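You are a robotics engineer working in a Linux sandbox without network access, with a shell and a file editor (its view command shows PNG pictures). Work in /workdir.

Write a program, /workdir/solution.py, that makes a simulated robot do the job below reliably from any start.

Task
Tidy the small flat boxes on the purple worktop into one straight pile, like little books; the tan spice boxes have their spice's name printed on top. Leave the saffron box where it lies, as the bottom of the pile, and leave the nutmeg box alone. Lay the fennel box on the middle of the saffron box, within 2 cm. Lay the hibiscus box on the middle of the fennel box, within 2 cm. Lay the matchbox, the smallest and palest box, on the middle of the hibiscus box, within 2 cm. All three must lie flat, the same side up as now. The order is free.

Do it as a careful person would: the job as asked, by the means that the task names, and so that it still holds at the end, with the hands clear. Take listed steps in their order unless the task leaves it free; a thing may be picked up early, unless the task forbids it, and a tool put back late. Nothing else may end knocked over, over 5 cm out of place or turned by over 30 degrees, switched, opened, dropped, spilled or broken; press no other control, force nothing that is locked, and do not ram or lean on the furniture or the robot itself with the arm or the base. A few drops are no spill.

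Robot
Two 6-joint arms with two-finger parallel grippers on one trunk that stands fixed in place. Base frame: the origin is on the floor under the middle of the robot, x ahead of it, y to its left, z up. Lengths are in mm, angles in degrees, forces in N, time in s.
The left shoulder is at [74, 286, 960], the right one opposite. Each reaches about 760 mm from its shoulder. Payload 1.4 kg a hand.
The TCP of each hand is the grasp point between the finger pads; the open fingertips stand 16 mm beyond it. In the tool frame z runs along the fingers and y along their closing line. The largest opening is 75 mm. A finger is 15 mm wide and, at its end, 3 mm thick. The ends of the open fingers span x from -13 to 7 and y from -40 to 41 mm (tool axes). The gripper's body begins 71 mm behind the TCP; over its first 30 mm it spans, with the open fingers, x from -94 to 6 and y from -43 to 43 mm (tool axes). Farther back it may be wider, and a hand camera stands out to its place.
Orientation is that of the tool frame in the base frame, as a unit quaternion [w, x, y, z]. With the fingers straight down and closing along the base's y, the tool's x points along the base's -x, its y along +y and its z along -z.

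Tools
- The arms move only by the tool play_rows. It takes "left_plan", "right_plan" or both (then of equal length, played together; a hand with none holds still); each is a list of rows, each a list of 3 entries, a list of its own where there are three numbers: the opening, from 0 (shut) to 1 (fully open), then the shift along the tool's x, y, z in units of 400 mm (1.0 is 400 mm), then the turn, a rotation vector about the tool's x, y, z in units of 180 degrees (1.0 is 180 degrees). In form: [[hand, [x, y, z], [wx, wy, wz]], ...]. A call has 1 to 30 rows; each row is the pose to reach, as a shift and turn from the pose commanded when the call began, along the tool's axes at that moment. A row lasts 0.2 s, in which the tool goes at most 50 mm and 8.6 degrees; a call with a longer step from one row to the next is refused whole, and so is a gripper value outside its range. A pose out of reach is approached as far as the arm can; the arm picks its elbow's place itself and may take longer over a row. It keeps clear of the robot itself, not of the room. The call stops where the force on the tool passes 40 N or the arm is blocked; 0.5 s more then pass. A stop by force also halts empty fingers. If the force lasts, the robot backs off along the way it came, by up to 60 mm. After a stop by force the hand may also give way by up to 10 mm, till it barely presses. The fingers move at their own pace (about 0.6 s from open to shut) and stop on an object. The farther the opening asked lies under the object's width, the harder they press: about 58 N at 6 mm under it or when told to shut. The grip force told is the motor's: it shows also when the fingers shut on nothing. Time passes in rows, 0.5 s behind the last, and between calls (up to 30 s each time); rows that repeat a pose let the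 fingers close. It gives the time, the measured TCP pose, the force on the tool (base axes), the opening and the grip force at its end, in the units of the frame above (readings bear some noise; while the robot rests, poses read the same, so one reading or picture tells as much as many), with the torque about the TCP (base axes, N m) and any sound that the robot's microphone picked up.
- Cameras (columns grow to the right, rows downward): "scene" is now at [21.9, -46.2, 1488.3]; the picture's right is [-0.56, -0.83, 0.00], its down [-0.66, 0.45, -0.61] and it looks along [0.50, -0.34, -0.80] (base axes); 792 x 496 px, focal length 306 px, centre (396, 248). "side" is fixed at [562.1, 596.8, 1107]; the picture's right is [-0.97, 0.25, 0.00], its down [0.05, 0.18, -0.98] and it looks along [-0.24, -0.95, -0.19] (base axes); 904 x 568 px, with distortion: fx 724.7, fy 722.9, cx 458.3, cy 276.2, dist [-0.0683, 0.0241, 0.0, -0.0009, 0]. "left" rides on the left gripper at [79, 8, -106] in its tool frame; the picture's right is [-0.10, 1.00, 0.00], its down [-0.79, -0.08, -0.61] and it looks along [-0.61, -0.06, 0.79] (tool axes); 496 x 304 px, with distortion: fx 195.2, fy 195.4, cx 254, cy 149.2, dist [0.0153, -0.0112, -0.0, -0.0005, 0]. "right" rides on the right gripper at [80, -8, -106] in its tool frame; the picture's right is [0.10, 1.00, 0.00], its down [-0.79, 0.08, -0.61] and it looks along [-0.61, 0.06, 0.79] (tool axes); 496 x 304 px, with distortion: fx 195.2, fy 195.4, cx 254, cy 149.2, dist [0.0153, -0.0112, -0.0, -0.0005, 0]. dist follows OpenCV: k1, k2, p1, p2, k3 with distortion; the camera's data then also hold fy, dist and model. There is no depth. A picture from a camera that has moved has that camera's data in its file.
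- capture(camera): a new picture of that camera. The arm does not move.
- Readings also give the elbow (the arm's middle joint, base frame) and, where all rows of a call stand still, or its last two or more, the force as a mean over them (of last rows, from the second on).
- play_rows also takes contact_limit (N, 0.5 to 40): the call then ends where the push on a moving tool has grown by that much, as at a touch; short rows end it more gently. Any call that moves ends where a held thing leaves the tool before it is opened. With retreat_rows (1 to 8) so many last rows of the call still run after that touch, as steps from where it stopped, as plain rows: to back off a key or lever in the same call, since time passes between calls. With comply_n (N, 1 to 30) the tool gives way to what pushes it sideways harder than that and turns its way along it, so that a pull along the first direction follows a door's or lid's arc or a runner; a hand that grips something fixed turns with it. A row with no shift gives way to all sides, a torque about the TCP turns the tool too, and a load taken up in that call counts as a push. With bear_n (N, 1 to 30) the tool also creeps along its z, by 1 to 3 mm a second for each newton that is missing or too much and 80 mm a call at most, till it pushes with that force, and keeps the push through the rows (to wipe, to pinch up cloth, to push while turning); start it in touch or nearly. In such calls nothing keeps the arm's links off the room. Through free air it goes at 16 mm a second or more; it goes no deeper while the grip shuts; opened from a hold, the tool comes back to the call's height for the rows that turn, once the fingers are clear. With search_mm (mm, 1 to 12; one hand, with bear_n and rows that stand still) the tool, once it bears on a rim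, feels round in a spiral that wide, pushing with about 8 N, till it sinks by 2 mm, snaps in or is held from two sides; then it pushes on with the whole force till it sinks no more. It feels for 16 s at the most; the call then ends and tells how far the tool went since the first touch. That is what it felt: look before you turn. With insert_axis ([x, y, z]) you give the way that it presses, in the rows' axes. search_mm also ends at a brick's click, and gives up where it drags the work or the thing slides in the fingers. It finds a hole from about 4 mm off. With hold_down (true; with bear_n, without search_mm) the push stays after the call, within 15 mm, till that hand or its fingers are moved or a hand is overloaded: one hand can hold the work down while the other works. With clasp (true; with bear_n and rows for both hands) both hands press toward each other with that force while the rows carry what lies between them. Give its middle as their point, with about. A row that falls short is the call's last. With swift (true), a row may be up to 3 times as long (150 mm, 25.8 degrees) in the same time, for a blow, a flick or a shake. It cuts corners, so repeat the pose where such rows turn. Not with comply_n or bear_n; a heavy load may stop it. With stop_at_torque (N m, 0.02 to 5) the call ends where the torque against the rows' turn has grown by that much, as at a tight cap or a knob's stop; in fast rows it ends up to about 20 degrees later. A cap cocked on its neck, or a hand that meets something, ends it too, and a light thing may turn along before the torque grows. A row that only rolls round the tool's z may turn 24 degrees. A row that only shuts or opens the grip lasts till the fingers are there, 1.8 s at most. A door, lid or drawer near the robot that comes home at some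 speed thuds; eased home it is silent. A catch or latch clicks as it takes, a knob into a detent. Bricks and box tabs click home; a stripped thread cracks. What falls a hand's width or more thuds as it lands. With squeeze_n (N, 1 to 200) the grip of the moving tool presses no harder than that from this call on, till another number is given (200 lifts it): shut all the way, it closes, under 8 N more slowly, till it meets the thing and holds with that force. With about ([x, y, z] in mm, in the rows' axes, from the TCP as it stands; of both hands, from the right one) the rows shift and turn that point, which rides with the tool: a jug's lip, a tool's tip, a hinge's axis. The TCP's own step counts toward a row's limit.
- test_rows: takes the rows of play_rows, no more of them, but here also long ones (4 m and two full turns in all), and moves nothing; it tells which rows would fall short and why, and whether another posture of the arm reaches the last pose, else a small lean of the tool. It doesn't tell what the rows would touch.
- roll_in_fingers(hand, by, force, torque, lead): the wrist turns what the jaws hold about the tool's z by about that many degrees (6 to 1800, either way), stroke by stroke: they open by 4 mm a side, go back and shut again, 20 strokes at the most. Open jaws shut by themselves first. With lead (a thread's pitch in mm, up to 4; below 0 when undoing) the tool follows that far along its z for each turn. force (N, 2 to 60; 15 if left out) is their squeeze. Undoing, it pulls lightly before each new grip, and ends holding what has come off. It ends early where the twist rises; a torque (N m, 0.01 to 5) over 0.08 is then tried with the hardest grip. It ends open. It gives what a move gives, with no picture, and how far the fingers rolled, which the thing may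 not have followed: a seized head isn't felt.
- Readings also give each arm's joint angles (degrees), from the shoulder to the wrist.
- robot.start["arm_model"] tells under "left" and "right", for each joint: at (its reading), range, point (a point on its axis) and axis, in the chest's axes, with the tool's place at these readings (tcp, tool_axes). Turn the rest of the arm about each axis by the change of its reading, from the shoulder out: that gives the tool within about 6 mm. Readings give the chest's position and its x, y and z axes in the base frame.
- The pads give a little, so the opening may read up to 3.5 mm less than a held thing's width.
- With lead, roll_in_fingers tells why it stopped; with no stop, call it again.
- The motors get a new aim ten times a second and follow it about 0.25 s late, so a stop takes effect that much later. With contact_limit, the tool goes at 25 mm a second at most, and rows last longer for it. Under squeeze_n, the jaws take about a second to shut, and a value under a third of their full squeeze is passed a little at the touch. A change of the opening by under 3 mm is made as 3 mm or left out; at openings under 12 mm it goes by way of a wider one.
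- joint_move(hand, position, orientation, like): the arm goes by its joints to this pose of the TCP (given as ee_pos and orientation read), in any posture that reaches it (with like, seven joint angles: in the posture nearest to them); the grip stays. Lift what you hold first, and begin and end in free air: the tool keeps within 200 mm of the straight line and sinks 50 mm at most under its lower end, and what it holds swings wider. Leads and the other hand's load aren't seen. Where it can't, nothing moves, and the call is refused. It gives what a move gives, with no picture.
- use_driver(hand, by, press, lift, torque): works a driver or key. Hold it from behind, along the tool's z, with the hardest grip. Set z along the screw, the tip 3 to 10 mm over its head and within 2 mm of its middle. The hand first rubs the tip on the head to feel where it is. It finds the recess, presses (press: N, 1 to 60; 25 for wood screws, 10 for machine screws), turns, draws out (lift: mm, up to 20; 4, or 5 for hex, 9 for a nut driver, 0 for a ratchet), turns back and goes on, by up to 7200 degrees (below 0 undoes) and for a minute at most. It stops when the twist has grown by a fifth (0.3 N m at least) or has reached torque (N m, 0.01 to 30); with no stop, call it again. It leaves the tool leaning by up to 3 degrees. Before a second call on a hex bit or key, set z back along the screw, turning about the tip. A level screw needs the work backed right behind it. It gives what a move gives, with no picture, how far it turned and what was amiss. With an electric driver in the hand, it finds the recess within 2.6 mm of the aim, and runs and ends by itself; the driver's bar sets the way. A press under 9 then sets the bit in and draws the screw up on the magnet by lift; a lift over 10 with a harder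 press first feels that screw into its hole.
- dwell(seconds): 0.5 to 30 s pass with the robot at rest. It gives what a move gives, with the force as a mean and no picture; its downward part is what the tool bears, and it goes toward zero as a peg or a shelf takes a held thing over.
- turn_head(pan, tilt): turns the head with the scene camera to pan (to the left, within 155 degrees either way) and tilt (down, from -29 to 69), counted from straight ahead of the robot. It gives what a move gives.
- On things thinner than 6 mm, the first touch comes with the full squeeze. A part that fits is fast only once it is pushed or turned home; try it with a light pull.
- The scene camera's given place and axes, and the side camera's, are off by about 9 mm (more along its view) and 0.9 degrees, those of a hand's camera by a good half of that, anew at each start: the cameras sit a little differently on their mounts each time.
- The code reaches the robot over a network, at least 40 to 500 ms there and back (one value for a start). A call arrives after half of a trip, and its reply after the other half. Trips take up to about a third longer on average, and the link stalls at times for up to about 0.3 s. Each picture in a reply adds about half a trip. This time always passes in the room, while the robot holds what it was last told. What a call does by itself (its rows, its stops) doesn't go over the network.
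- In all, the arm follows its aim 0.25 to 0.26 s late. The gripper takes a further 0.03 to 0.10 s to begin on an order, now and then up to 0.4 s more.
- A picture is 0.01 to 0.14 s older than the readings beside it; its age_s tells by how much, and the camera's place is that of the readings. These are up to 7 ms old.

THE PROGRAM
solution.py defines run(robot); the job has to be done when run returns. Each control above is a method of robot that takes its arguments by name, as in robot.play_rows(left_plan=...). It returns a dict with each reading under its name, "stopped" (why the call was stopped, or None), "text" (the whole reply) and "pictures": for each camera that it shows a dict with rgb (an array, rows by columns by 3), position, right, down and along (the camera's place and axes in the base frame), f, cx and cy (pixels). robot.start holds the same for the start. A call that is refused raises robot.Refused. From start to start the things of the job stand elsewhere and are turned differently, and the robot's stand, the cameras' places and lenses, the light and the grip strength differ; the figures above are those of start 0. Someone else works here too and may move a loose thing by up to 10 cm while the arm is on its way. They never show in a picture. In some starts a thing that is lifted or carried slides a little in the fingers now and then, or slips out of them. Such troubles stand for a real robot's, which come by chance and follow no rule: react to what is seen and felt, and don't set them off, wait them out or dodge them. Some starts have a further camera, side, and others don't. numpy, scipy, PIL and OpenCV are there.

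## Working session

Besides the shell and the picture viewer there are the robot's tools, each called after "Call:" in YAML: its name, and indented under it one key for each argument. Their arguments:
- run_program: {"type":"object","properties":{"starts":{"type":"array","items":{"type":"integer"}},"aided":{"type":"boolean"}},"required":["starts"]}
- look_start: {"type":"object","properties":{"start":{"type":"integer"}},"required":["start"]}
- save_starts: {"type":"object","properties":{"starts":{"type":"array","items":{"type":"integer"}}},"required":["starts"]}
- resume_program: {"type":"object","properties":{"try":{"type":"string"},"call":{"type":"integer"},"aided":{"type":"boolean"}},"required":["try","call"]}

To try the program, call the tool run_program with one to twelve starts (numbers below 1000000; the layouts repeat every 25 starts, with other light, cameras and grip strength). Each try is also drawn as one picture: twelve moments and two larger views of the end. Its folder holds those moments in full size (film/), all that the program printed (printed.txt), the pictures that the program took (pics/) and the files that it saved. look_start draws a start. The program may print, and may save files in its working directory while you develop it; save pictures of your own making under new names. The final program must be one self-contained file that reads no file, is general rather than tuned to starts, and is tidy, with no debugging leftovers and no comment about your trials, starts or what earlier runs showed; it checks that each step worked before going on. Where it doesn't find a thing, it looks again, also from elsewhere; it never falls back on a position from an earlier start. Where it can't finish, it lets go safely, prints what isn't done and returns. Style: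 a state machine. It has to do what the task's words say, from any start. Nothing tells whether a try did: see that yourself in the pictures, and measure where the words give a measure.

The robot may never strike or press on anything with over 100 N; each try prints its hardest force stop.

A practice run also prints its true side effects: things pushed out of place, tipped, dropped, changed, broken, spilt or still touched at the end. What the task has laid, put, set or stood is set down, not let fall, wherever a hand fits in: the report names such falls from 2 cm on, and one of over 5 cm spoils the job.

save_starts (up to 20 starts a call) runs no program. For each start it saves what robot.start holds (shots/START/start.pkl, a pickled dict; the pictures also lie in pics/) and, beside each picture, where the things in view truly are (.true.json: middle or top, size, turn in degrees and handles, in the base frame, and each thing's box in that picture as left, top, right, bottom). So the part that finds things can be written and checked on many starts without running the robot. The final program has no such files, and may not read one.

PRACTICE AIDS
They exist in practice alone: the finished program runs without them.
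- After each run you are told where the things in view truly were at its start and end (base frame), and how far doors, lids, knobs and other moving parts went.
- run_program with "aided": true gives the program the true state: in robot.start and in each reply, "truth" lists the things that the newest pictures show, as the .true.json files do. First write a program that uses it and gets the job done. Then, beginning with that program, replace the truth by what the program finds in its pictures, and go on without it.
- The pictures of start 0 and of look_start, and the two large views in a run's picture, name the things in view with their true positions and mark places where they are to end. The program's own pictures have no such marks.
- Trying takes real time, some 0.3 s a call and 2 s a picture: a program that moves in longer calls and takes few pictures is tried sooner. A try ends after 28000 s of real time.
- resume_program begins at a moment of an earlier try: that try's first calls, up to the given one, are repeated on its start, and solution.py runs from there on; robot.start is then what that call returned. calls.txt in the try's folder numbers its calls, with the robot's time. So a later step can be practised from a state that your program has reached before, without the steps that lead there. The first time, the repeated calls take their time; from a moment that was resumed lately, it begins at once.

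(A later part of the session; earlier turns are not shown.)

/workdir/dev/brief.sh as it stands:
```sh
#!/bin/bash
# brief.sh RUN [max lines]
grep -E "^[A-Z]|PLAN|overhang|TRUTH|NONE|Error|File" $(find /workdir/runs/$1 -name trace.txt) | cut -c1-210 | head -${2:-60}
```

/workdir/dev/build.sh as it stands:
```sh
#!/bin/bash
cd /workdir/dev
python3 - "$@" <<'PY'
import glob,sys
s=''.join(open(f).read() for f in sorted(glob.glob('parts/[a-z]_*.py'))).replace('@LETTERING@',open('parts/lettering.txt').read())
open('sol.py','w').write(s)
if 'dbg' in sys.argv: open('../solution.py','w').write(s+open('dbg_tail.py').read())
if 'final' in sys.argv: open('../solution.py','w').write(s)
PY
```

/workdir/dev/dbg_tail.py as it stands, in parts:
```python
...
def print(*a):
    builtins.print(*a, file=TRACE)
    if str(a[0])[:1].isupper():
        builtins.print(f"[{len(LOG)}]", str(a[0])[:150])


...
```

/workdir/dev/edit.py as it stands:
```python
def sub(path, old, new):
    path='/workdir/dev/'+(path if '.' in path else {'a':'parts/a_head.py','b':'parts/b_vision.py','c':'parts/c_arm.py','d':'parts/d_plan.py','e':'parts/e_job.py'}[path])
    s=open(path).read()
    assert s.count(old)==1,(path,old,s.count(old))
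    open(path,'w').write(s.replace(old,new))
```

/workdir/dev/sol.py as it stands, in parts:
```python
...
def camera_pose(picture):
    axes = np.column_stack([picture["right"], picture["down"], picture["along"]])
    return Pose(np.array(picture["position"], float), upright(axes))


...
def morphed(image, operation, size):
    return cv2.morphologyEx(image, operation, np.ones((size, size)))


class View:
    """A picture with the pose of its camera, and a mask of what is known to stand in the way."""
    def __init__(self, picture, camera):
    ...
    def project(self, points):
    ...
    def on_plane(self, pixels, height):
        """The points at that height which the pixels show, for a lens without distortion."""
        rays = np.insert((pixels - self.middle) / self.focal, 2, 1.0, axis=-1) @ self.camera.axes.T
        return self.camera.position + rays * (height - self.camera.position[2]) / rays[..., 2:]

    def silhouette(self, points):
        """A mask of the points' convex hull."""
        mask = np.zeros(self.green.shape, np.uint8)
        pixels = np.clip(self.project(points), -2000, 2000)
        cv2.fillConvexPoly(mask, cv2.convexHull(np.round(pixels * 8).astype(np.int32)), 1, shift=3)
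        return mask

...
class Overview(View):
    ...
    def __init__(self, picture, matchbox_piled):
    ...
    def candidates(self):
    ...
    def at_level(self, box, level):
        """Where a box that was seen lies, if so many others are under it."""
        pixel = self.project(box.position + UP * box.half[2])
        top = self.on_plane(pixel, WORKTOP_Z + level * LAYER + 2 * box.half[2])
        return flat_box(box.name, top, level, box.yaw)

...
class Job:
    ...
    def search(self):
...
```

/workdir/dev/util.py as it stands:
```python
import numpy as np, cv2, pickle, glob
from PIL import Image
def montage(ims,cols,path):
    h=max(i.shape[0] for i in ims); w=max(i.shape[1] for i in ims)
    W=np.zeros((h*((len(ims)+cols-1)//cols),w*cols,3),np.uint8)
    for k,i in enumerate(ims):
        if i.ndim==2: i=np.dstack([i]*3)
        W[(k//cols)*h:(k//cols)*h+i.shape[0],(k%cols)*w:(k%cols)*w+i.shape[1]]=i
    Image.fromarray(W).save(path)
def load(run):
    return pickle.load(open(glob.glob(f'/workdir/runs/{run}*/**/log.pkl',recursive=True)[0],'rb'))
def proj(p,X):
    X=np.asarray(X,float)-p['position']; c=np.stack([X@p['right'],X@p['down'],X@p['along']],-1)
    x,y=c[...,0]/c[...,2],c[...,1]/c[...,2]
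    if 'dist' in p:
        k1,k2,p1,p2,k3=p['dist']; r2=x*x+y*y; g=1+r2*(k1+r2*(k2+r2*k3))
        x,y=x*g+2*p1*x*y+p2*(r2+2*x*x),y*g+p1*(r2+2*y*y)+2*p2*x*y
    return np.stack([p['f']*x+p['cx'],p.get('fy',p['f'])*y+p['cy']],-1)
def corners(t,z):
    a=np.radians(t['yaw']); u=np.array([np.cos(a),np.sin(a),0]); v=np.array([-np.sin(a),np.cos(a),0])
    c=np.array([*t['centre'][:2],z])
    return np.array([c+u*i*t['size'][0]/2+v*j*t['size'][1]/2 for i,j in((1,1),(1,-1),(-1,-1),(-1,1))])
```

View /tmp/a.png

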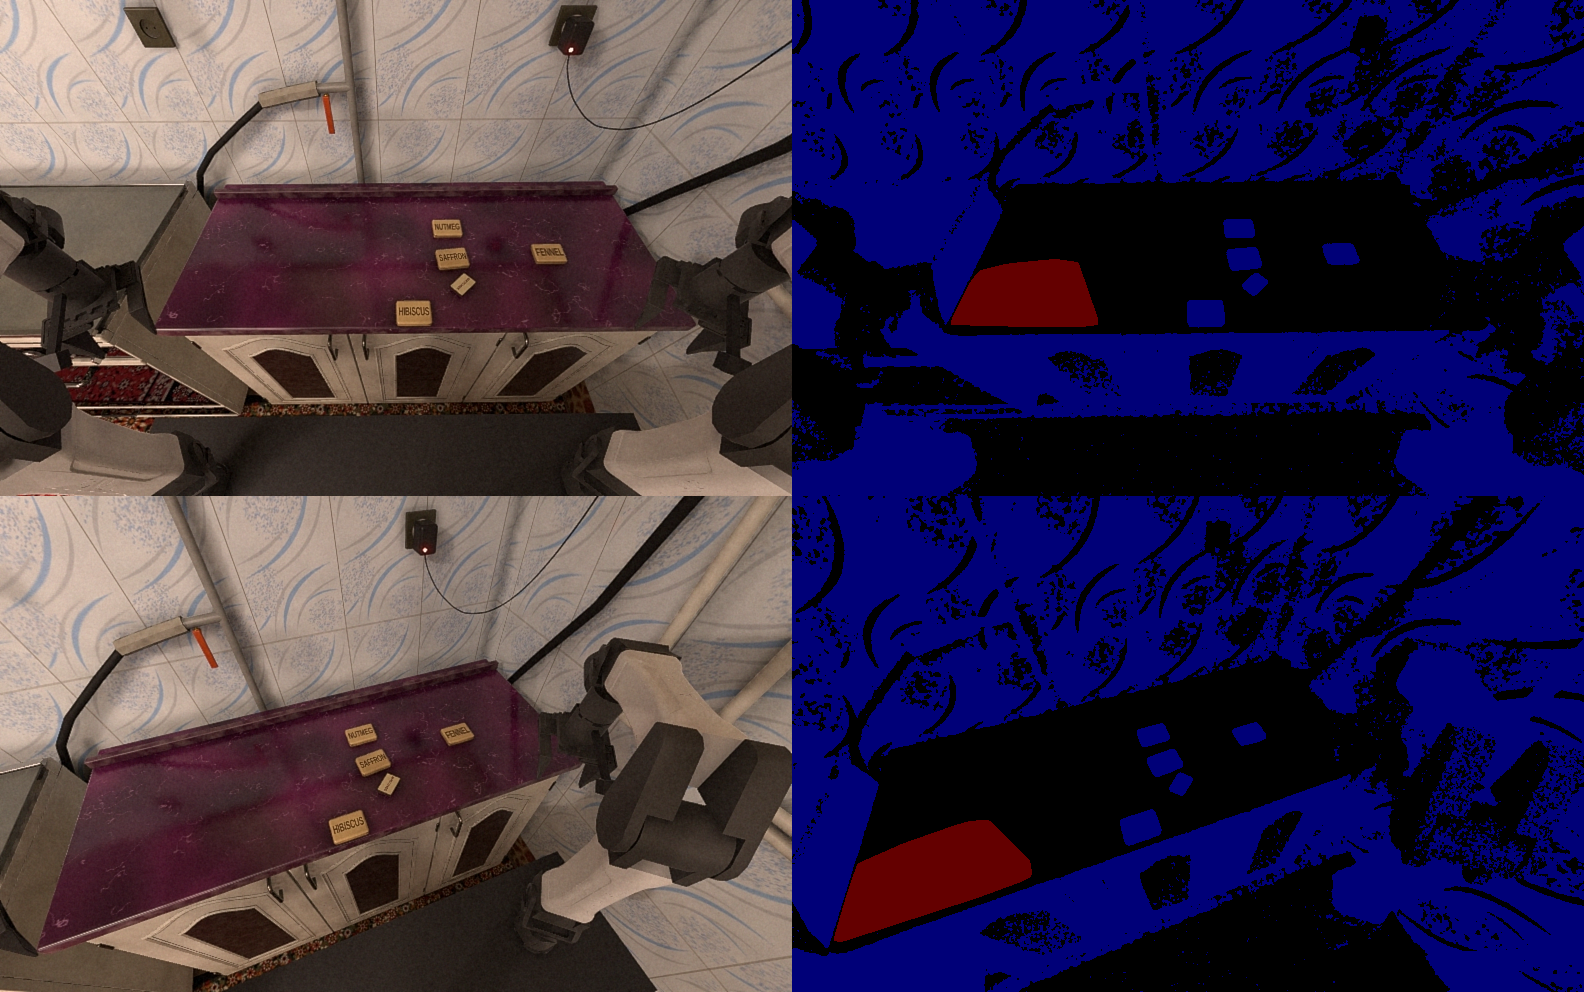

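Call:
save_starts:
  starts: [150,151,152,153,154,155,156,157,158,159,160,161,162,163,164,175,176,177,178,179]

```text
shots/150: start.pkl, pics/000_scene.true.json, pics/000_right.true.json, pics/000_left.true.json, pics/000_side.true.json
shots/151: start.pkl, pics/000_scene.true.json, pics/000_right.true.json, pics/000_left.true.json, pics/000_side.true.json
shots/152: start.pkl, pics/000_scene.true.json, pics/000_right.true.json, pics/000_left.true.json, pics/000_side.true.json
shots/153: start.pkl, pics/000_scene.true.json, pics/000_right.true.json, pics/000_left.true.json, pics/000_side.true.json
shots/154: start.pkl, pics/000_scene.true.json, pics/000_right.true.json, pics/000_left.true.json, pics/000_side.true.json
shots/155: start.pkl, pics/000_scene.true.json, pics/000_right.true.json, pics/000_left.true.json, pics/000_side.true.json
shots/156: start.pkl, pics/000_scene.true.json, pics/000_right.true.json, pics/000_left.true.json, pics/000_side.true.json
shots/157: start.pkl, pics/000_scene.true.json, pics/000_right.true.json, pics/000_left.true.json, pics/000_side.true.json
shots/158: start.pkl, pics/000_scene.true.json, pics/000_right.true.json, pics/000_left.true.json, pics/000_side.true.json
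shots/159: start.pkl, pics/000_scene.true.json, pics/000_right.true.json, pics/000_left.true.json, pics/000_side.true.json
shots/160: start.pkl, pics/000_scene.true.json, pics/000_right.true.json, pics/000_left.true.json, pics/000_side.true.json
shots/161: start.pkl, pics/000_scene.true.json, pics/000_right.true.json, pics/000_left.true.json, pics/000_side.true.json
shots/162: start.pkl, pics/000_scene.true.json, pics/000_right.true.json, pics/000_left.true.json, pics/000_side.true.json
shots/163: start.pkl, pics/000_scene.true.json, pics/000_right.true.json, pics/000_left.true.json, pics/000_side.true.json
shots/164: start.pkl, pics/000_scene.true.json, pics/000_right.true.json, pics/000_left.true.json, pics/000_side.true.json
shots/175: start.pkl, pics/000_scene.true.json, pics/000_right.true.json, pics/000_left.true.json, pics/000_side.true.json
shots/176: start.pkl, pics/000_scene.true.json, pics/000_right.true.json, pics/000_left.true.json, pics/000_side.true.json
shots/177: start.pkl, pics/000_scene.true.json, pics/000_right.true.json, pics/000_left.true.json, pics/000_side.true.json
shots/178: start.pkl, pics/000_scene.true.json, pics/000_right.true.json, pics/000_left.true.json, pics/000_side.true.json
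shots/179: start.pkl, pics/000_scene.true.json, pics/000_right.true.json, pics/000_left.true.json, pics/000_side.true.json
```

```bash
cd /workdir; ls shots | wc -l; ls shots | tr '\n' ' '; cat dev/head_make.py dev/head_exp.py dev/head_ev2.py
```

```text
35
0 1 10 11 12 13 14 150 151 152 153 154 155 156 157 158 159 160 161 162 163 164 175 176 177 178 179 2 3 4 5 6 7 8 9 import sys,glob,os,pickle,json
from util import *
from t_head import heads
cases=[]
for d in sorted(glob.glob('../runs/0*')):
    run=os.path.basename(d)
    try:
        for k,p,truth in heads(run):
            if truth: cases.append((run,k,p,truth))
    except Exception as e: print(run,e)
pickle.dump(cases,open('heads.pkl','wb')); print(len(cases))
import sys,pickle,os,time
from util import *
from sol import *
cv2.setNumThreads(1)
cases=pickle.load(open('heads.pkl','rb'))
part=int(sys.argv[1])
out=[]
class O(Overview):
    def candidates(self): return []
for run,k,p,truth in cases[part::2]:
    o=O(p); roughs=[]
    count, labels, stats, _ = cv2.connectedComponentsWithStats(o.patches)
    for label in range(1, count):
        if 80 < stats[label, cv2.CC_STAT_AREA] < 8000:
            points = o.on_plane(np.argwhere(labels == label)[:, ::-1], WORKTOP_Z + LAYER)
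            near = flat_box(PILE[0], points.mean(axis=0), 0, 0)
            radius = np.linalg.norm(points - near.position, axis=1).max() - 25
            roughs+=search_boxes(o, NAMES, near, np.clip(radius, 12, 120))
    res={}
    for w in (1,0.3,0.05):
        C=[]
        for r in roughs:
            for level in {0, NAMES.index(r.name) % len(PILE)}:
                b=fit_box(o,o.at_level(r,level),0.05,0.05,blurs=(0.8,0.4,0.0),rim_weight=w)
                C.append((b.name,level,b.score,b.rim,[o.at_level(b,l).position for l in range(4)],b.yaw))
        res[w]=C
    out.append((run,k,truth,res))
pickle.dump(out,open(f'head_exp{part}.pkl','wb'))
import pickle,numpy as np
np.set_printoptions(precision=2,suppress=True,linewidth=200)
D=pickle.load(open('head_exp0.pkl','rb'))+pickle.load(open('head_exp1.pkl','rb'))
for w in D[0][3]:
    G={0:[],1:[]};B=[]
    for run,k,truth,res in D:
        t=truth.get('matchbox')
        if not t: continue
        lv=min(int((t['centre'][2]-825)//16),3)
        C=[c for c in res[w] if c[0]=='matchbox']
        good=[c for c in C if np.linalg.norm(c[4][lv][:2]-t['centre'][:2])<25]
        B+=[(c[2],c[3],run,k) for c in C if np.linalg.norm(c[4][lv][:2]-t['centre'][:2])>=25]
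        if t['tilt']<3: G[lv>0].append(max([(c[2],c[3],run,k) for c in good],key=lambda c:c[0]+c[1]/4,default=(0,0,run,k)))
    print('w',w)
    for lv in G:
        g=np.array([x[:2] for x in G[lv]]); print(' level',lv,len(g),'score',np.percentile(g[:,0],[0,2,5,20,50]),'rim',np.percentile(g[:,1],[0,2,5,20,50]))
        print('    ',[(round(float(a),2),round(float(b),2),r,k) for a,b,r,k in sorted(G[lv],key=lambda c:c[0]+c[1]/4)[:7]])
    print(' bad',[(round(float(a),2),round(float(b),2),r,k) for a,b,r,k in sorted(B,key=lambda c:-c[0]-c[1]/4)[:8]])
    print(' bad',[(round(float(a),2),round(float(b),2),r,k) for a,b,r,k in sorted(B,key=lambda c:-c[0]-c[1]/2)[:8]])
```

```bash
cd /workdir/dev; cat t_head.py | head -30; cat > col_make.py <<'E'
import sys,glob,os,pickle,json,re
from util import *
S={}
for d in sorted(glob.glob('../shots/*')):
    S[int(os.path.basename(d))]=(pickle.load(open(d+'/start.pkl','rb'))['pictures'],json.load(open(d+'/pics/000_scene.true.json')))
for d in sorted(glob.glob('../runs/0*')):
    n=int(re.search(r'start(\d+)',d).group(1))
    if n in S: continue
    try: st,L,F=load(os.path.basename(d))
    except Exception: continue
    if st['clock']<1: S[n]=(st['pictures'],st.get('truth'))
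pickle.dump(S,open('col.pkl','wb')); print(len(S))
E
python3 col_make.py; cat > col_ev.py <<'E'
import pickle
from util import *
from sol import *
np.set_printoptions(precision=2,suppress=True,linewidth=200)
S=pickle.load(open('col.pkl','rb'))
R=[]
for n,(P,T) in S.items():
    p=P['scene']; v=View(p,camera_pose(p)); im=p['rgb'].astype(float)
    top=v.silhouette(np.array([[x,y,825.] for x in (380,650) for y in (-450,450)]))>0
    wall=v.silhouette(np.array([[760,y,z] for z in (900,1300) for y in (-450,450)]))>0
    m=im.reshape(-1,3).mean(0); med=np.median(im.reshape(-1,3),0)
    g=im[...,1]; w=im[(g>np.percentile(g,70))&(im.max(2)<250)].mean(0)
    t=np.median(im[top],0); wl=np.median(im[wall],0)
    R.append([n,*m[[0,2]]/m[1],m[1],*w[[0,2]]/w[1],w[1],*wl[[0,2]]/wl[1],wl[1],*t])
R=np.array(R); R=R[np.argsort(R[:,5])]
print(R[:6]);print(R[-6:]);print(np.percentile(R,[0,5,50,95,100],axis=0))
E
python3 col_ev.py
```

```text
import sys, time, glob, os
from util import *
from sol import *
np.set_printoptions(precision=1,suppress=True,linewidth=200)
def heads(run):
    d=load(run); L=d[1]
    seen=set(); truth={t['name']:t for t in d[0].get('truth',[]) if 'size' in t}
    for k,l in enumerate(L):
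        for t in l[2].get('truth',[]) or []:
            if 'size' in t: truth[t['name']]=t
        if l[0]=='capture' and l[1]=='survey':
            key=(tuple(np.round(l[2]['pictures']['scene']['along'],1)),tuple(tuple(np.round(np.array(t['centre'])/20)) for t in truth.values()))
            if key in seen: continue
            seen.add(key)
            yield k,l[2]['pictures']['scene'],dict(truth)
if __name__=='__main__':
  for run in sys.argv[1:]:
    for k,p,truth in heads(run):
        t0=time.time(); ov=Overview(p,True); t1=time.time()
        C=list(ov.candidates())
        free=[b for b in C if all(b.apart(o)>35 for o in ov.boxes.values())]
        out=''
        for n,b in sorted(ov.boxes.items()):
            t=truth.get(n)
            rival=max([c.score for c in C if c.name!=n and c.apart(b)<35],default=0)
            e=ov.at_level(b,int((t['centre'][2]-825)//16)).position[:2]-t['centre'][:2] if t else [0,0]
            out+=f' {n[:4]} {b.score:.2f}>{rival:.2f} r{b.rim:.1f}'+(' WRONG' if np.hypot(*e)>32 else '')
        for n,t in truth.items():
            if n not in ov.boxes and not any(np.linalg.norm(np.subtract(o['centre'],t['centre'])[:2])<25 and o['centre'][2]>t['centre'][2]+5 for o in truth.values()): out+=' MISSING '+n
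        print(run[:3],run[9:],k,'%.1fs'%(t1-t0),out,'| free',max([('%.2f'%b.score,b.name[:4]) for b in free],default=''))
76
[[ 88.     1.32   0.95  99.54   1.1    0.92 177.18   1.05   0.96 219.    88.    49.    61.  ]
 [ 80.     1.21   0.91  89.98   1.12   0.92 160.8    1.12   0.92 146.    65.    31.    39.  ]
 [ 11.     1.27   0.95 104.23   1.11   0.93 181.48   1.08   0.96 200.    89.    47.    58.  ]
 [ 38.     1.21   0.96  92.77   1.08   0.95 173.21   1.06   0.98 172.    82.    42.    56.  ]
 [ 37.     1.1    0.97 112.64   1.04   0.96 183.2    1.02   0.99 172.    73.    40.    52.  ]
 [153.     1.19   0.97 114.09   1.06   0.97 196.31   1.04   0.99 182.    71.    46.    52.  ]]
[[156.     1.07   1.06  88.92   0.98   1.04 166.11   0.95   1.08 156.    65.    39.    56.  ]
 [ 56.     1.02   1.04 141.16   0.97   1.04 217.24   0.96   1.07 198.    71.    45.    59.  ]
 [150.     0.99   1.05 127.74   0.95   1.04 204.72   0.93   1.09 190.    80.    48.    71.  ]
 [178.     1.01   1.06 102.99   0.93   1.04 189.62   0.9    1.08 185.    64.    49.    63.  ]
 [ 64.     1.     1.08 113.31   0.93   1.07 193.64   0.92   1.11 192.    74.    47.    69.  ]
 [ 61.     1.06   1.1  108.48   0.99   1.09 183.72   0.97   1.13 183.    73.    44.    65.  ]]
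[[  0.     0.99   0.91  88.92   0.93   0.92 160.16   0.9    0.92 145.    57.    31.    39.  ]
 [  3.75   1.01   0.96  94.28   0.96   0.96 172.34   0.94   0.99 154.75  61.    34.    45.5 ]
 [ 78.5    1.09   1.01 110.68   1.     1.   192.41   0.98   1.03 185.5   76.    46.    60.  ]
 [175.25   1.21   1.06 130.03   1.07   1.04 208.69   1.05   1.08 215.25  89.5   55.    72.25]
 [179.     1.32   1.1  141.16   1.12   1.09 217.24   1.12   1.13 236.    95.    56.    75.  ]]
```

```bash
cd /workdir/dev; python3 - <<'E'
from edit import sub
sub('b','''class Overview(View):''','''def white_balanced(picture):
    """The picture with its bright parts, which are mostly wall, brought to a standard grey."""
    rgb = picture["rgb"]
    bright = (rgb[..., 1] > np.percentile(rgb[..., 1], 65)) & (rgb.max(axis=-1) < 250)
    return {**picture, "rgb": rgb * 190.0 / rgb[bright].mean(axis=0)}


class Overview(View):''')
sub('b','''        super().__init__(picture, camera_pose(picture))
        purple''','''        super().__init__(white_balanced(picture), camera_pose(picture))
        purple''')
E
./build.sh; python3 head_make.py; cat > wt_ev.py <<'E'
import pickle,sys
from util import *
from sol import *
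import sol
np.set_printoptions(precision=0,suppress=True,linewidth=200)
H=pickle.load(open('heads.pkl','rb'))
seen=set(); P=[]
for run,k,p,t in H:
    key=(run.split('_')[1],tuple(np.round(p['along'],1)))
    if key not in seen: seen.add(key); P.append((run,k,p))
S=pickle.load(open('col.pkl','rb'))
P+=[(n,'s',v[0]['scene']) for n,v in S.items() if n>=150]
print(len(P))
for bal in (0,1):
  for a,b in ((14,-10),(12,-6),(10,-4),(8,-2)):
    R=[]
    for run,k,p in P:
        v=View(white_balanced(p) if bal else p,camera_pose(p))
        purple = (v.red - v.green > a) & (v.tan < b) & (v.red > v.blue - 10)
        count, labels, stats, _ = cv2.connectedComponentsWithStats(morphed(purple.astype(np.uint8), cv2.MORPH_OPEN, 3))
        m=labels == 1 + stats[1:, cv2.CC_STAT_AREA].argmax()
        hull = cv2.convexHull(np.argwhere(m)[:, ::-1].astype(np.int32))[:, 0]
        w=v.on_plane(hull,825.)
        R.append([cv2.contourArea(w[:,:2].astype(np.float32))/1e3,*w[:,:2].min(0),*w[:,:2].max(0),100*m.sum()/cv2.contourArea(hull)])
    R=np.array(R); print(bal,a,b,*np.percentile(R,[0,3,50,97,100],axis=0).T, [P[i][:2] for i in np.argsort(R[:,0])[[0,1,-1]]])
E
python3 wt_ev.py
```

```text
002_start0 list index out of range
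004_start2 list index out of range
012_start0 list index out of range
467
126
0 14 -10 [ 40. 108. 596. 651. 660.] [264. 280. 343. 399. 606.] [-781. -750. -673. -339.  204.] [515. 731. 854. 926. 936.] [-341.   71.  553.  626.  633.] [55. 62. 81. 90. 94.] [(162, 's'), ('018_start80', 5), ('013_start27', 278)]
0 12 -6 [211. 272. 620. 660. 676.] [261. 278. 338. 390. 396.] [-801. -770. -685. -537.  -17.] [725. 781. 863. 927. 936.] [ 34. 122. 565. 632. 635.] [60. 66. 91. 94. 94.] [(153, 's'), (160, 's'), ('013_start27', 278)]
0 10 -4 [213. 275. 625. 667. 679.] [260. 278. 337. 387. 396.] [-813. -780. -696. -538.  -17.] [725. 798. 864. 928. 936.] [ 34. 123. 570. 632. 636.] [61. 69. 93. 95. 96.] [(153, 's'), (160, 's'), ('013_start27', 278)]
0 8 -2 [ 61. 328. 632. 674. 683.] [-92. 274. 336. 387. 395.] [-816. -783. -698. -534.  437.] [136. 798. 864. 929. 938.] [ 36. 133. 572. 633. 774.] [63. 71. 93. 96. 97.] [(160, 's'), (162, 's'), ('013_start27', 278)]
1 14 -10 [ 43. 215. 602. 651. 666.] [264. 282. 341. 393. 399.] [-782. -752. -673. -436.  193.] [567. 778. 863. 925. 936.] [-325.   41.  554.  617.  628.] [55. 67. 82. 90. 92.] [(162, 's'), (179, 's'), ('013_start37', 338)]
1 12 -6 [213. 271. 622. 667. 678.] [260. 278. 338. 390. 396.] [-813. -777. -684. -537.  -17.] [725. 798. 864. 927. 936.] [ 34. 123. 568. 632. 633.] [60. 68. 91. 94. 95.] [(153, 's'), (160, 's'), ('013_start27', 278)]
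1 10 -4 [ 60. 325. 628. 671. 697.] [-92. 275. 336. 389. 395.] [-814. -782. -695. -534.  439.] [136. 796. 864. 928. 938.] [ 36. 132. 573. 633. 772.] [61. 71. 93. 96. 96.] [(160, 's'), (175, 's'), ('013_start37', 338)]
1 8 -2 [ 61. 328. 631. 676. 699.] [-92. 274. 336. 387. 395.] [-814. -787. -700. -534.  437.] [136. 796. 865. 929. 939.] [ 36. 133. 573. 634. 774.] [63. 72. 93. 96. 97.] [(160, 's'), (175, 's'), ('013_start37', 338)]
```

```bash
cd /workdir/dev; sed -i "s/^P+=.*//" wt_ev.py; python3 wt_ev.py
```

```text
106
0 14 -10 [ 51. 186. 602. 653. 660.] [277. 281. 344. 398. 606.] [-766. -750. -674. -564.  204.] [515. 764. 855. 927. 936.] [474. 498. 558. 626. 633.] [55. 64. 82. 90. 91.] [('018_start80', 5), ('018_start80', 11), ('013_start27', 278)]
0 12 -6 [519. 527. 624. 662. 676.] [272. 279. 339. 391. 396.] [-788. -766. -687. -625. -576.] [776. 783. 864. 928. 936.] [483. 512. 569. 632. 635.] [62. 69. 91. 94. 94.] [('018_start80', 11), ('018_start80', 5), ('013_start27', 278)]
0 10 -4 [533. 556. 631. 667. 679.] [271. 279. 338. 389. 396.] [-796. -779. -699. -625. -576.] [776. 808. 864. 928. 936.] [492. 517. 574. 632. 636.] [76. 80. 93. 95. 96.] [('011_start11', 143), ('018_start80', 5), ('013_start27', 278)]
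0 8 -2 [537. 578. 638. 674. 683.] [271. 277. 337. 389. 395.] [-801. -782. -703. -625. -577.] [780. 809. 865. 930. 938.] [493. 519. 576. 633. 636.] [85. 86. 93. 96. 97.] [('011_start11', 143), ('013_start37', 340), ('013_start27', 278)]
1 14 -10 [526. 552. 608. 652. 666.] [279. 283. 341. 395. 399.] [-766. -751. -675. -611. -563.] [776. 802. 864. 927. 936.] [479. 500. 559. 617. 628.] [70. 76. 82. 89. 92.] [('011_start11', 143), ('018_start80', 9), ('013_start37', 338)]
1 12 -6 [536. 577. 627. 668. 678.] [272. 279. 338. 391. 396.] [-796. -775. -687. -625. -576.] [776. 804. 865. 928. 936.] [492. 511. 572. 632. 633.] [85. 87. 91. 94. 95.] [('011_start11', 143), ('013_start37', 340), ('013_start27', 278)]
1 10 -4 [540. 582. 633. 672. 697.] [271. 279. 337. 389. 395.] [-799. -780. -701. -625. -577.] [776. 809. 865. 928. 938.] [493. 517. 575. 633. 636.] [87. 90. 93. 96. 96.] [('011_start11', 143), ('013_start37', 340), ('013_start37', 338)]
1 8 -2 [542. 586. 639. 676. 699.] [271. 279. 337. 389. 395.] [-802. -786. -702. -625. -577.] [776. 809. 867. 931. 939.] [494. 519. 578. 633. 636.] [87. 91. 93. 96. 97.] [('011_start11', 143), ('013_start37', 340), ('013_start37', 338)]
```

```bash
cd /workdir/dev; python3 - <<'E'
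from edit import sub
sub('b','(self.red - self.green > 14) & (self.tan < -10)','(self.red - self.green > 12) & (self.tan < -6)')
E
./build.sh; cat > head_all.py <<'E'
import sys,pickle,time
from util import *
from sol import *
cv2.setNumThreads(1)
H=pickle.load(open('heads.pkl','rb')); part=int(sys.argv[1]); out=[]
for run,k,p,truth in H[part::2]:
    piled='matchbox' in truth and truth['matchbox']['centre'][2]>860
    ov=Overview(p,piled); msg=''
    for n,b in sorted(ov.boxes.items()):
        t=truth.get(n)
        if not t: continue
        e=ov.at_level(b,int((t['centre'][2]-825)//16)).position[:2]-t['centre'][:2]
        out.append((run,k,n,b.score,b.rim,e,t['tilt']))
        if np.hypot(*e)>32: msg+=f' WRONG {n} {b.score:.2f} {b.rim:.2f} {np.hypot(*e):.0f}'
    for n,t in truth.items():
        if n not in ov.boxes and not any(np.linalg.norm(np.subtract(o['centre'],t['centre'])[:2])<25 and o['centre'][2]>t['centre'][2]+5 for o in truth.values()): msg+=f' MISSING {n} tilt {t["tilt"]} z {t["centre"][2]}'
    if msg: print(run,k,msg,flush=True)
pickle.dump(out,open(f'head_all{part}.pkl','wb'))
E
time (python3 head_all.py 0 > /tmp/h0.txt & python3 head_all.py 1 > /tmp/h1.txt; wait); sort /tmp/h0.txt /tmp/h1.txt
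```

```text
009_start1 149  MISSING hibiscus box tilt 17 z 842.0
009_start1 184  MISSING fennel box tilt 26 z 845.0 MISSING hibiscus box tilt 19 z 842.0
009_start1 186  MISSING fennel box tilt 26 z 845.0 MISSING hibiscus box tilt 19 z 842.0
009_start1 188  MISSING fennel box tilt 26 z 845.0 MISSING hibiscus box tilt 19 z 842.0 MISSING matchbox tilt 0 z 832.0
009_start1 190  MISSING fennel box tilt 26 z 845.0 MISSING hibiscus box tilt 19 z 842.0
009_start1 383  MISSING fennel box tilt 25 z 845.0
009_start1 385  MISSING fennel box tilt 25 z 845.0
009_start1 387  MISSING fennel box tilt 25 z 845.0
009_start1 389  MISSING fennel box tilt 25 z 845.0
009_start1 461  MISSING fennel box tilt 22 z 844.0
009_start1 463  MISSING fennel box tilt 22 z 844.0
009_start1 465  MISSING fennel box tilt 22 z 844.0
009_start1 467  MISSING fennel box tilt 22 z 844.0
009_start1 567  MISSING fennel box tilt 20 z 843.0
009_start1 569  MISSING fennel box tilt 20 z 843.0
009_start1 571  MISSING fennel box tilt 20 z 843.0 MISSING saffron box tilt 0 z 833.0
009_start1 573  MISSING fennel box tilt 20 z 843.0 MISSING saffron box tilt 0 z 833.0
010_start5 115  MISSING fennel box tilt 0 z 849.0
013_start37 313  MISSING heater igniter adapter tilt 90 z 1220.0
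013_start37 336  MISSING matchbox tilt 90 z 843.0 MISSING heater igniter adapter tilt 90 z 1220.0
013_start37 338  MISSING matchbox tilt 90 z 843.0 MISSING heater igniter adapter tilt 90 z 1220.0
013_start37 340  MISSING matchbox tilt 90 z 843.0 MISSING heater igniter adapter tilt 90 z 1220.0
013_start37 342  MISSING matchbox tilt 90 z 843.0 MISSING heater igniter adapter tilt 90 z 1220.0
016_start112 97  MISSING heater igniter adapter tilt 90 z 1220.0
016_start131 146  MISSING saffron box tilt 0 z 833.0
017_start76 213  MISSING matchbox tilt 180 z 832.0
017_start76 215  MISSING matchbox tilt 180 z 832.0
017_start76 217  MISSING matchbox tilt 180 z 832.0
017_start76 219  MISSING matchbox tilt 180 z 832.0
018_start80 268  MISSING matchbox tilt 0 z 832.0
018_start80 270  MISSING matchbox tilt 0 z 832.0
018_start80 272  MISSING matchbox tilt 0 z 832.0
018_start80 274  MISSING matchbox tilt 0 z 832.0
018_start80 62  MISSING fennel box tilt 14 z 844.0
018_start86 151  MISSING matchbox tilt 90 z 851.0
018_start86 153  MISSING matchbox tilt 90 z 851.0
018_start86 155  MISSING matchbox tilt 90 z 851.0
018_start86 157  MISSING matchbox tilt 90 z 851.0
018_start86 216  MISSING matchbox tilt 90 z 851.0
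018_start86 218  MISSING matchbox tilt 90 z 851.0
018_start86 220  MISSING matchbox tilt 90 z 851.0
018_start86 222  MISSING matchbox tilt 90 z 851.0
018_start86 263  MISSING matchbox tilt 90 z 851.0
018_start86 265  MISSING matchbox tilt 90 z 851.0
018_start86 267  MISSING matchbox tilt 90 z 851.0
018_start86 269  MISSING matchbox tilt 90 z 851.0
018_start88 88  MISSING fennel box tilt 0 z 849.0
018_start88 90  MISSING fennel box tilt 0 z 849.0
018_start88 92  MISSING fennel box tilt 0 z 849.0
018_start88 94  MISSING fennel box tilt 0 z 849.0
018_start89 150  WRONG nutmeg box 0.89 1.00 32
018_start89 176  MISSING hibiscus box tilt 0 z 865.0
018_start89 178  MISSING hibiscus box tilt 0 z 865.0
018_start89 180  MISSING hibiscus box tilt 0 z 865.0
018_start89 182  WRONG nutmeg box 0.89 1.00 32 MISSING hibiscus box tilt 0 z 865.0
018_start89 55  MISSING fennel box tilt 11 z 842.0
018_start89 57  MISSING fennel box tilt 11 z 842.0
018_start89 59  MISSING fennel box tilt 11 z 842.0
018_start89 61  WRONG nutmeg box 0.91 1.00 32 MISSING fennel box tilt 11 z 842.0
real	7m59.300s
user	15m37.702s
sys	0m2.535s
```

```bash
cd /workdir/dev; cat > hview.py <<'E'
import sys
from util import *
from sol import *
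H={(r,k):(p,t) for r,k,p,t in pickle.load(open('heads.pkl','rb'))}
ims=[]
for a in sys.argv[1:]:
    r,k,n=a.split(':'); p,T=H[r,int(k)]; t=[t for m,t in T.items() if m.startswith(n)][0]
    o=Overview(p,False); c=o.project(np.array(t['centre'])).astype(int)
    print(a,t['centre'],[(b.name[:4],round(b.score,2),round(b.rim,2)) for b in o.candidates() if np.linalg.norm(b.position[:2]-t['centre'][:2])<70])
    im=np.pad(np.clip(white_balanced(p)['rgb'],0,255).astype(np.uint8),((60,60),(60,60),(0,0)))[c[1]+20:c[1]+100,c[0]+10:c[0]+110]
    ims.append(cv2.resize(im,None,fx=5,fy=5,interpolation=cv2.INTER_CUBIC))
montage(ims,3,'/tmp/a.png')
E
python3 hview.py 018_start80:268:mat 018_start88:88:fen 018_start89:176:hib 016_start131:146:saf 018_start86:151:mat 013_start37:336:mat; ./brief.sh 018_start89 40 | cut -c1-150
```

```text
018_start80:268:mat [546.0, -218.0, 832.0] [('hibi', np.float64(0.8), np.float64(0.68)), ('hibi', np.float64(0.84), np.float64(0.56)), ('matc', np.float64(0.7), np.float64(0.8)), ('matc', np.float64(0.62), np.float64(0.8)), ('matc', np.float64(0.64), np.float64(0.79))]
018_start88:88:fen [544.0, 181.0, 849.0] [('hibi', np.float64(0.78), np.float64(0.59)), ('hibi', np.float64(0.83), np.float64(0.68))]
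018_start89:176:hib [520.0, 74.0, 865.0] [('matc', np.float64(0.89), np.float64(0.54)), ('matc', np.float64(0.95), np.float64(1.0)), ('matc', np.float64(0.85), np.float64(0.54)), ('matc', np.float64(0.88), np.float64(1.0)), ('hibi', np.float64(0.71), np.float64(0.42)), ('hibi', np.float64(0.71), np.float64(0.46))]
016_start131:146:saf [571.0, 27.0, 833.0] [('fenn', np.float64(0.62), np.float64(0.86)), ('fenn', np.float64(0.63), np.float64(0.8))]
018_start86:151:mat [444.0, 75.0, 851.0] []
013_start37:336:mat [519.0, -240.0, 843.0] []
  PLAN fennel box right cost 8.4 w 60.0 pick [ 439.3 -282.4  844.5] [-90.1  -0.    0. ] in box [ 0.   0.  11.5] [-0. -0.  0.] -> SPOT [430.   0. 833.]
  PLAN fennel box right cost 6.6 w 60.0 pick [ 439.3 -282.4  844.5] [-90.1  -0.    0. ] in box [ 0.   0.  11.5] [-0. -0.  0.] -> SPOT [430.   0. 833.]
  PLAN fennel box left cost 3.6 w 60.0 pick [426.    4.8 845.6] [-60.  15.   0.] in box [-10.1   0.   12.6] [-0. 15.  0.] -> saffron box [528.8  94.6 
  PLAN fennel box left cost 1.2 w 60.0 pick [428.3   0.8 845.7] [-60.  20.   0.] in box [-5.5  0.  12.7] [-0. 20.  0.] -> saffron box [528.8  94.6 849
AIM: forced drop in row 4 of 7
      find fenn pic 63 NONE r=170
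      find fenn pic 66 NONE r=170
      find fenn pic 68 NONE r=170
      find fenn pic 70 NONE r=170
  PLAN fennel box left cost 12.4 w 60.0 pick [569.1 166.6 844.8] [-15.2  40.    0. ] in box [-10.2   1.1  11.8] [-6. 40.  0.] -> saffron box [528.8  9
  PLAN fennel box left cost 14.3 w 60.0 pick [590.  155.8 840.3] [ 6.6 29.3  2. ] in box [ 8.1 -2.7 11.8] [15. 40.  0.] -> saffron box [528.8  94.6 84
  PLAN fennel box left cost 14.6 w 60.0 pick [590.  155.8 840.3] [ 6.6 29.3  2. ] in box [ 8.1 -2.7 11.8] [15. 40.  0.] -> saffron box [528.8  94.6 84
      TRUTH fennel box [575.0, 154.0, 842.0] -> [578.0, 149.0, 841.0] yaw 3.0 tilt 12
  overhang 2.1 offset [-2.7 -2.3] true [-1. -1.] support moved [1.3 0.7]
The fennel box lies 4 mm from the middle of the saffron box.
  PLAN hibiscus box left cost 7.2 w 60.0 pick [521.6 200.7 844.8] [-90.1  40.    0. ] in box [-10.3   0.   11.8] [-0. 40.  0.] -> fennel box [527.4  9
  PLAN hibiscus box left cost 4.8 w 60.0 pick [521.6 200.7 844.8] [-90.1  40.    0. ] in box [-10.3   0.   11.8] [-0. 40.  0.] -> fennel box [527.4  9
AIM: forced drop in row 7 of 7
  overhang 2.9 offset [5.3 4.6] true [5. 6.] support moved [0.5 1. ]
The hibiscus box lies 7 mm from the middle of the fennel box.
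  PLAN matchbox right cost 12.2 w 53.0 pick [516.1 -63.6 844.8] [-55.9  40.    0. ] in box [  1.1 -12.9  12.8] [96. 40.  0.] -> hibiscus box [533.2  9
  PLAN matchbox right cost 10.2 w 53.0 pick [516.1 -63.6 844.8] [-55.9  40.    0. ] in box [  1.1 -12.9  12.8] [96. 40.  0.] -> hibiscus box [533.2  9
      TRUTH matchbox [512.0, -100.0, 832.0] -> [515.0, -102.0, 832.0] yaw -146.0 tilt 0
AIM: forced drop in row 3 of 3
  overhang 4.1 offset [-25.8  22.4] true [-26.  24.] support moved [-1.8  1.3]
The matchbox lies 34 mm from the middle of the hibiscus box.
The matchbox is laid anew.
  PLAN matchbox left cost 11.3 w 36.0 pick [500.2 123.4 895.7] [-12.7  20.    0. ] in box [-5.5  0.  15.7] [-0. 20.  0.] -> SPOT [520. 240. 832.] 0
  PLAN matchbox left cost 9.5 w 36.0 pick [500.2 123.4 895.7] [-12.7  20.    0. ] in box [-5.5  0.  15.7] [-0. 20.  0.] -> SPOT [520. 240. 832.] 0
  overhang 2.1 offset [5.3 4.6] true [5. 6.] support moved [ 1.9 -1.4]
The hibiscus box lies 7 mm from the middle of the fennel box.
  PLAN matchbox left cost 9.1 w 36.0 pick [508.  244.  845.7] [ 0.1 20.   0. ] in box [-13.4   0.   13.7] [-0. 20.  0.] -> hibiscus box [533.2  98.5 8
  PLAN matchbox left cost 8.6 w 36.0 pick [511.1 244.  844.8] [ 0.1 40.   0. ] in box [-10.3   0.   12.8] [-0. 40.  0.] -> hibiscus box [533.2  98.5 8
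      TRUTH matchbox [508.0, 217.0, 832.0] -> [540.0, 261.0, 832.0] yaw 0.0 tilt 0
      find matc pic 218 NONE r=15
GRIP: the matchbox is no longer where it was
  overhang 2.1 offset [5.3 4.6] true [5. 6.] support moved [-0. -0.]
The hibiscus box lies 7 mm from the middle of the fennel box.
  PLAN matchbox left cost 12.5 w 36.0 pick [537.5 289.  845.7] [ 0.7 20.  -0. ] in box [-17.4   0.   13.7] [-0. 20.  0.] -> hibiscus box [533.2  98.4 
  PLAN matchbox left cost 10.0 w 36.0 pick [541.5 289.1 845.7] [ 0.7 20.  -0. ] in box [-13.4   0.   13.7] [-0. 20.  0.] -> hibiscus box [533.2  98.4 
```

View /tmp/a.png

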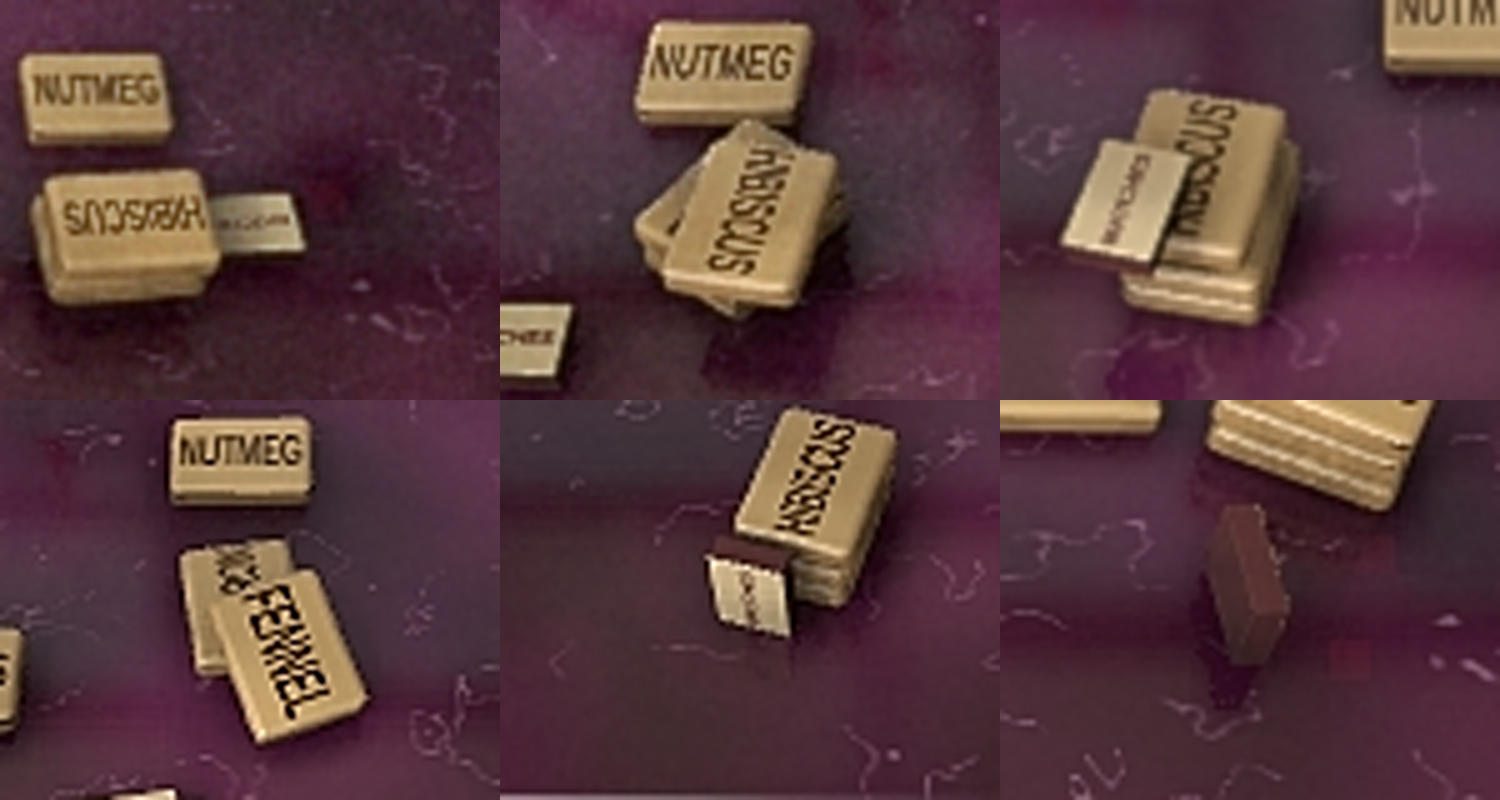

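```bash
cd /workdir/dev; ./brief.sh 018_start77 30 | cut -c1-190; grep -n "forced drop" -A8 ../runs/018_start77/trace.txt | cut -c1-140 | tail -22; python3 hview.py 018_start77:$(python3 -c "
import pickle
print([k for r,k,p,t in pickle.load(open('heads.pkl','rb')) if r=='018_start77'][-1])"):hib; head -c 600 ../runs/018_start77/calls.txt
```

```text
  PLAN fennel box left cost 3.4 w 60.0 pick [346.   93.8 845.6] [-89.8  15.    0. ] in box [-4.1  0.  12.6] [-0. 15.  0.] -> saffron box [521.8 121.8 849. ] -36
  PLAN fennel box left cost 0.9 w 60.0 pick [346.   93.8 845.6] [-89.8  15.    0. ] in box [-4.1  0.  12.6] [-0. 15.  0.] -> saffron box [521.8 121.8 849. ] -36
CARRY: forced drop in row 6 of 12
  PLAN fennel box left cost 3.1 w 60.0 pick [359.   83.2 845.4] [-84.8  10.    0. ] in box [-2.8  0.  12.4] [-0. 10.  0.] -> saffron box [521.8 121.8 849. ] -36
  PLAN fennel box left cost 0.8 w 60.0 pick [358.4  89.2 845.4] [-84.8  10.    0. ] in box [-8.8  0.  12.4] [-0. 10.  0.] -> saffron box [521.8 121.8 849. ] -36
  overhang 2.1 offset [-7.7 -4.8] true [-3. -2.] support moved [5.2 2.6]
The fennel box lies 9 mm from the middle of the saffron box.
  PLAN hibiscus box left cost 2.1 w 60.0 pick [409.8 394.6 845.6] [90. 15.  0.] in box [ 4.1 -0.  12.6] [180.  15.   0.] -> fennel box [519.4 119.7 865. ] -35
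  PLAN hibiscus box left cost 1.3 w 60.0 pick [409.8 394.6 845.6] [90. 15.  0.] in box [ 4.1 -0.  12.6] [180.  15.   0.] -> fennel box [519.4 119.7 865. ] -35
      TRUTH hibiscus box [424.0, 402.0, 833.0] -> [421.0, 402.0, 833.0] yaw -90.0 tilt 0
AIM: forced drop in row 3 of 5
  overhang 2.1 offset [-5.1 -4.6] true [-3. -2.] support moved [-2.6 -0.2]
The fennel box lies 7 mm from the middle of the saffron box.
  PLAN hibiscus box left cost 121.2 w 60.0 pick [472.2  71.6 845.2] [-34.6  35.    0. ] in box [ 9.2  0.  12.2] [180.  35.   0.] -> fennel box [519.4 119.7 865. ] -35
  PLAN hibiscus box left cost 118.6 w 60.0 pick [472.2  71.6 845.2] [-34.6  35.    0. ] in box [ 9.2  0.  12.2] [180.  35.   0.] -> fennel box [519.4 119.7 865. ] -35
APPROACH: no grip brings the hibiscus box to the pile
  overhang 2.1 offset [-5.1 -4.6] true [-3. -2.] support moved [-0.  0.]
The fennel box lies 7 mm from the middle of the saffron box.
  PLAN hibiscus box left cost 126.7 w 60.0 pick [477.5  68.  845.4] [-34.6  10.    0. ] in box [ 2.8  0.  12.4] [180.  10.   0.] -> fennel box [519.4 119.7 865. ] -35
  PLAN hibiscus box left cost 124.6 w 60.0 pick [476.4  68.7 845.6] [-34.6  15.    0. ] in box [ 4.1  0.  12.6] [180.  15.   0.] -> fennel box [519.4 119.7 865. ] -35
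APPROACH: no grip brings the hibiscus box to the pile
  overhang 2.1 offset [-7.7 -6.9] true [-3. -2.] support moved [2.6 2.3]
The fennel box lies 10 mm from the middle of the saffron box.
  PLAN hibiscus box left cost 129.2 w 60.0 pick [472.2  71.6 845.2] [-34.6  35.    0. ] in box [ 9.2 -0.  12.2] [180.  35.   0.] -> fennel box [519.4 119.7 865. ] -35
  PLAN hibiscus box left cost 126.6 w 60.0 pick [472.2  71.6 845.2] [-34.6  35.    0. ] in box [ 9.2 -0.  12.2] [180.  35.   0.] -> fennel box [519.4 119.7 865. ] -35
APPROACH: no grip brings the hibiscus box to the pile
  overhang 2.1 offset [-5.1 -4.6] true [-3. -2.] support moved [-2.5 -2.3]
The fennel box lies 7 mm from the middle of the saffron box.
  PLAN hibiscus box left cost 134.7 w 60.0 pick [477.5  68.  845.4] [-34.6  10.    0. ] in box [ 2.8  0.  12.4] [180.  10.   0.] -> fennel box [519.4 119.7 865. ] -35
  PLAN hibiscus box left cost 132.6 w 60.0 pick [476.4  68.7 845.6] [-34.6  15.    0. ] in box [ 4.1  0.  12.6] [180.  15.   0.] -> fennel box [519.4 119.7 865. ] -35
32:CARRY: forced drop in row 6 of 12
33-== recover t=28.7
34-     21 t32 l n 1 hand [405.4  64.2 894.8] [-63.9  15.8   0.4] lag [ 0.1  1.2 -1. ] [0.2 0.2 0.6] m [ 88.9 181. ] w 0.0 F [-2.1, 1.0, 0.0
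35-     22 t34 l n 4 hand [404.7  65.4 925.4] [-63.9  14.7  -0.1] lag [ -0.6   2.4 -10.6] [0.9 1.2 0.6] m [ 71.6 181. ] w 0.0 F [-0.5, 1.1, 
36-     23 t35 l n 2 hand [405.9  64.3 935.3] [-64.   15.3   0.3] lag [ -0.1   2.5 -10.4] [1.2 1.5 0.6] m [ 70.9 181.1] w 0.0 F [-0.4, 0.8, 
37-     24 t36 l n 1 hand [406.   63.5 936.3] [-64.1  15.6   0.5] lag [ 0.   1.7 -9.4] [1.  1.2 0.5] m [ 70.9 181.1] w 75.0 F [0.9, -0.9, -1
38-== survey t=35.9
39-     25 t40 l n20 hand [ 248.7  437.6 1009.5] [29.9  0.5 -0.8] lag [-1.3 -0.7  0.1] [0.6 0.3 0.4] m [ 15.4 181.4] w 75.0 F [1.5, 1.1, 0.2
40-   fennel box [359.2  80.4 833. ] -84.8 0.96
--
131:AIM: forced drop in row 3 of 5
132-== recover t=114.2
133-     78 t118 l n 1 hand [502.5 103.8 903.6] [-34.7  14.3   2.6] lag [-0.1 -0.5 -0.4] [-0.1  0.1 -0.1] m [ 37.4 219.1] w 0.0 F [-3.9, 1.9
134-     79 t119 l n 4 hand [503.7 102.7 935.1] [-34.7  14.4   2.7] lag [ 1.1 -1.6 -0.3] [-0.1  0.  -0.1] m [ 24.1 219.1] w 0.0 F [-9.0, 3.7
135-     80 t120 l n 1 hand [503.3 102.8 935.3] [-34.7  14.3   2.6] lag [ 0.7 -1.5 -0.1] [-0.1  0.1 -0.1] m [ 24.1 219.1] w 74.7 F [0.1, -0.
136-== survey t=120.0
137-     81 t125 l n20 hand [254.4 443.2 999.8] [29.5 -0.3  0.7] lag [ 5.1  1.7 -0.3] [ 0.5  0.8 -0.6] m [ 21.3 219.2] w 74.7 F [3.5, 1.8, 2
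138-   fennel box [519.4 119.7 849. ] -34.9 0.96
139-   hibiscus box [479.8  66.4 833. ] 145.4 0.95
018_start77:82:hib [494.0, 66.0, 833.0] [('fenn', np.float64(0.95), np.float64(0.51)), ('fenn', np.float64(0.96), np.float64(0.51)), ('hibi', np.float64(0.95), np.float64(0.96)), ('hibi', np.float64(0.87), np.float64(0.5)), ('saff', np.float64(0.64), np.float64(0.85)), ('hibi', np.float64(0.63), np.float64(0.82)), ('nutm', np.float64(0.6), np.float64(0.99)), ('saff', np.float64(0.63), np.float64(0.99))]
1 0.1 s capture
2 0.2 s capture
3 2.2 s play_rows
4 3.9 s play_rows
5 5.4 s turn_head
6 5.4 s capture
7 15.3 s play_rows
8 15.4 s capture
9 17.7 s play_rows
10 18.8 s play_rows
11 20.0 s play_rows
12 20.0 s capture
13 21.7 s play_rows
14 21.8 s capture
15 23.0 s play_rows
16 24.4 s play_rows
17 25.5 s play_rows
18 26.5 s play_rows
19 26.5 s capture
20 28.7 s play_rows
21 32.2 s play_rows
22 33.6 s play_rows
23 34.6 s play_rows
24 35.9 s play_rows
25 40.5 s play_rows
26 41.5 s turn_head
27 41.6 s capture
28 50.6 s play_rows
29 50.6 s capture
30 52.8 s play_rows
31 54.0 s play_rows
32 55.1 s pla
```

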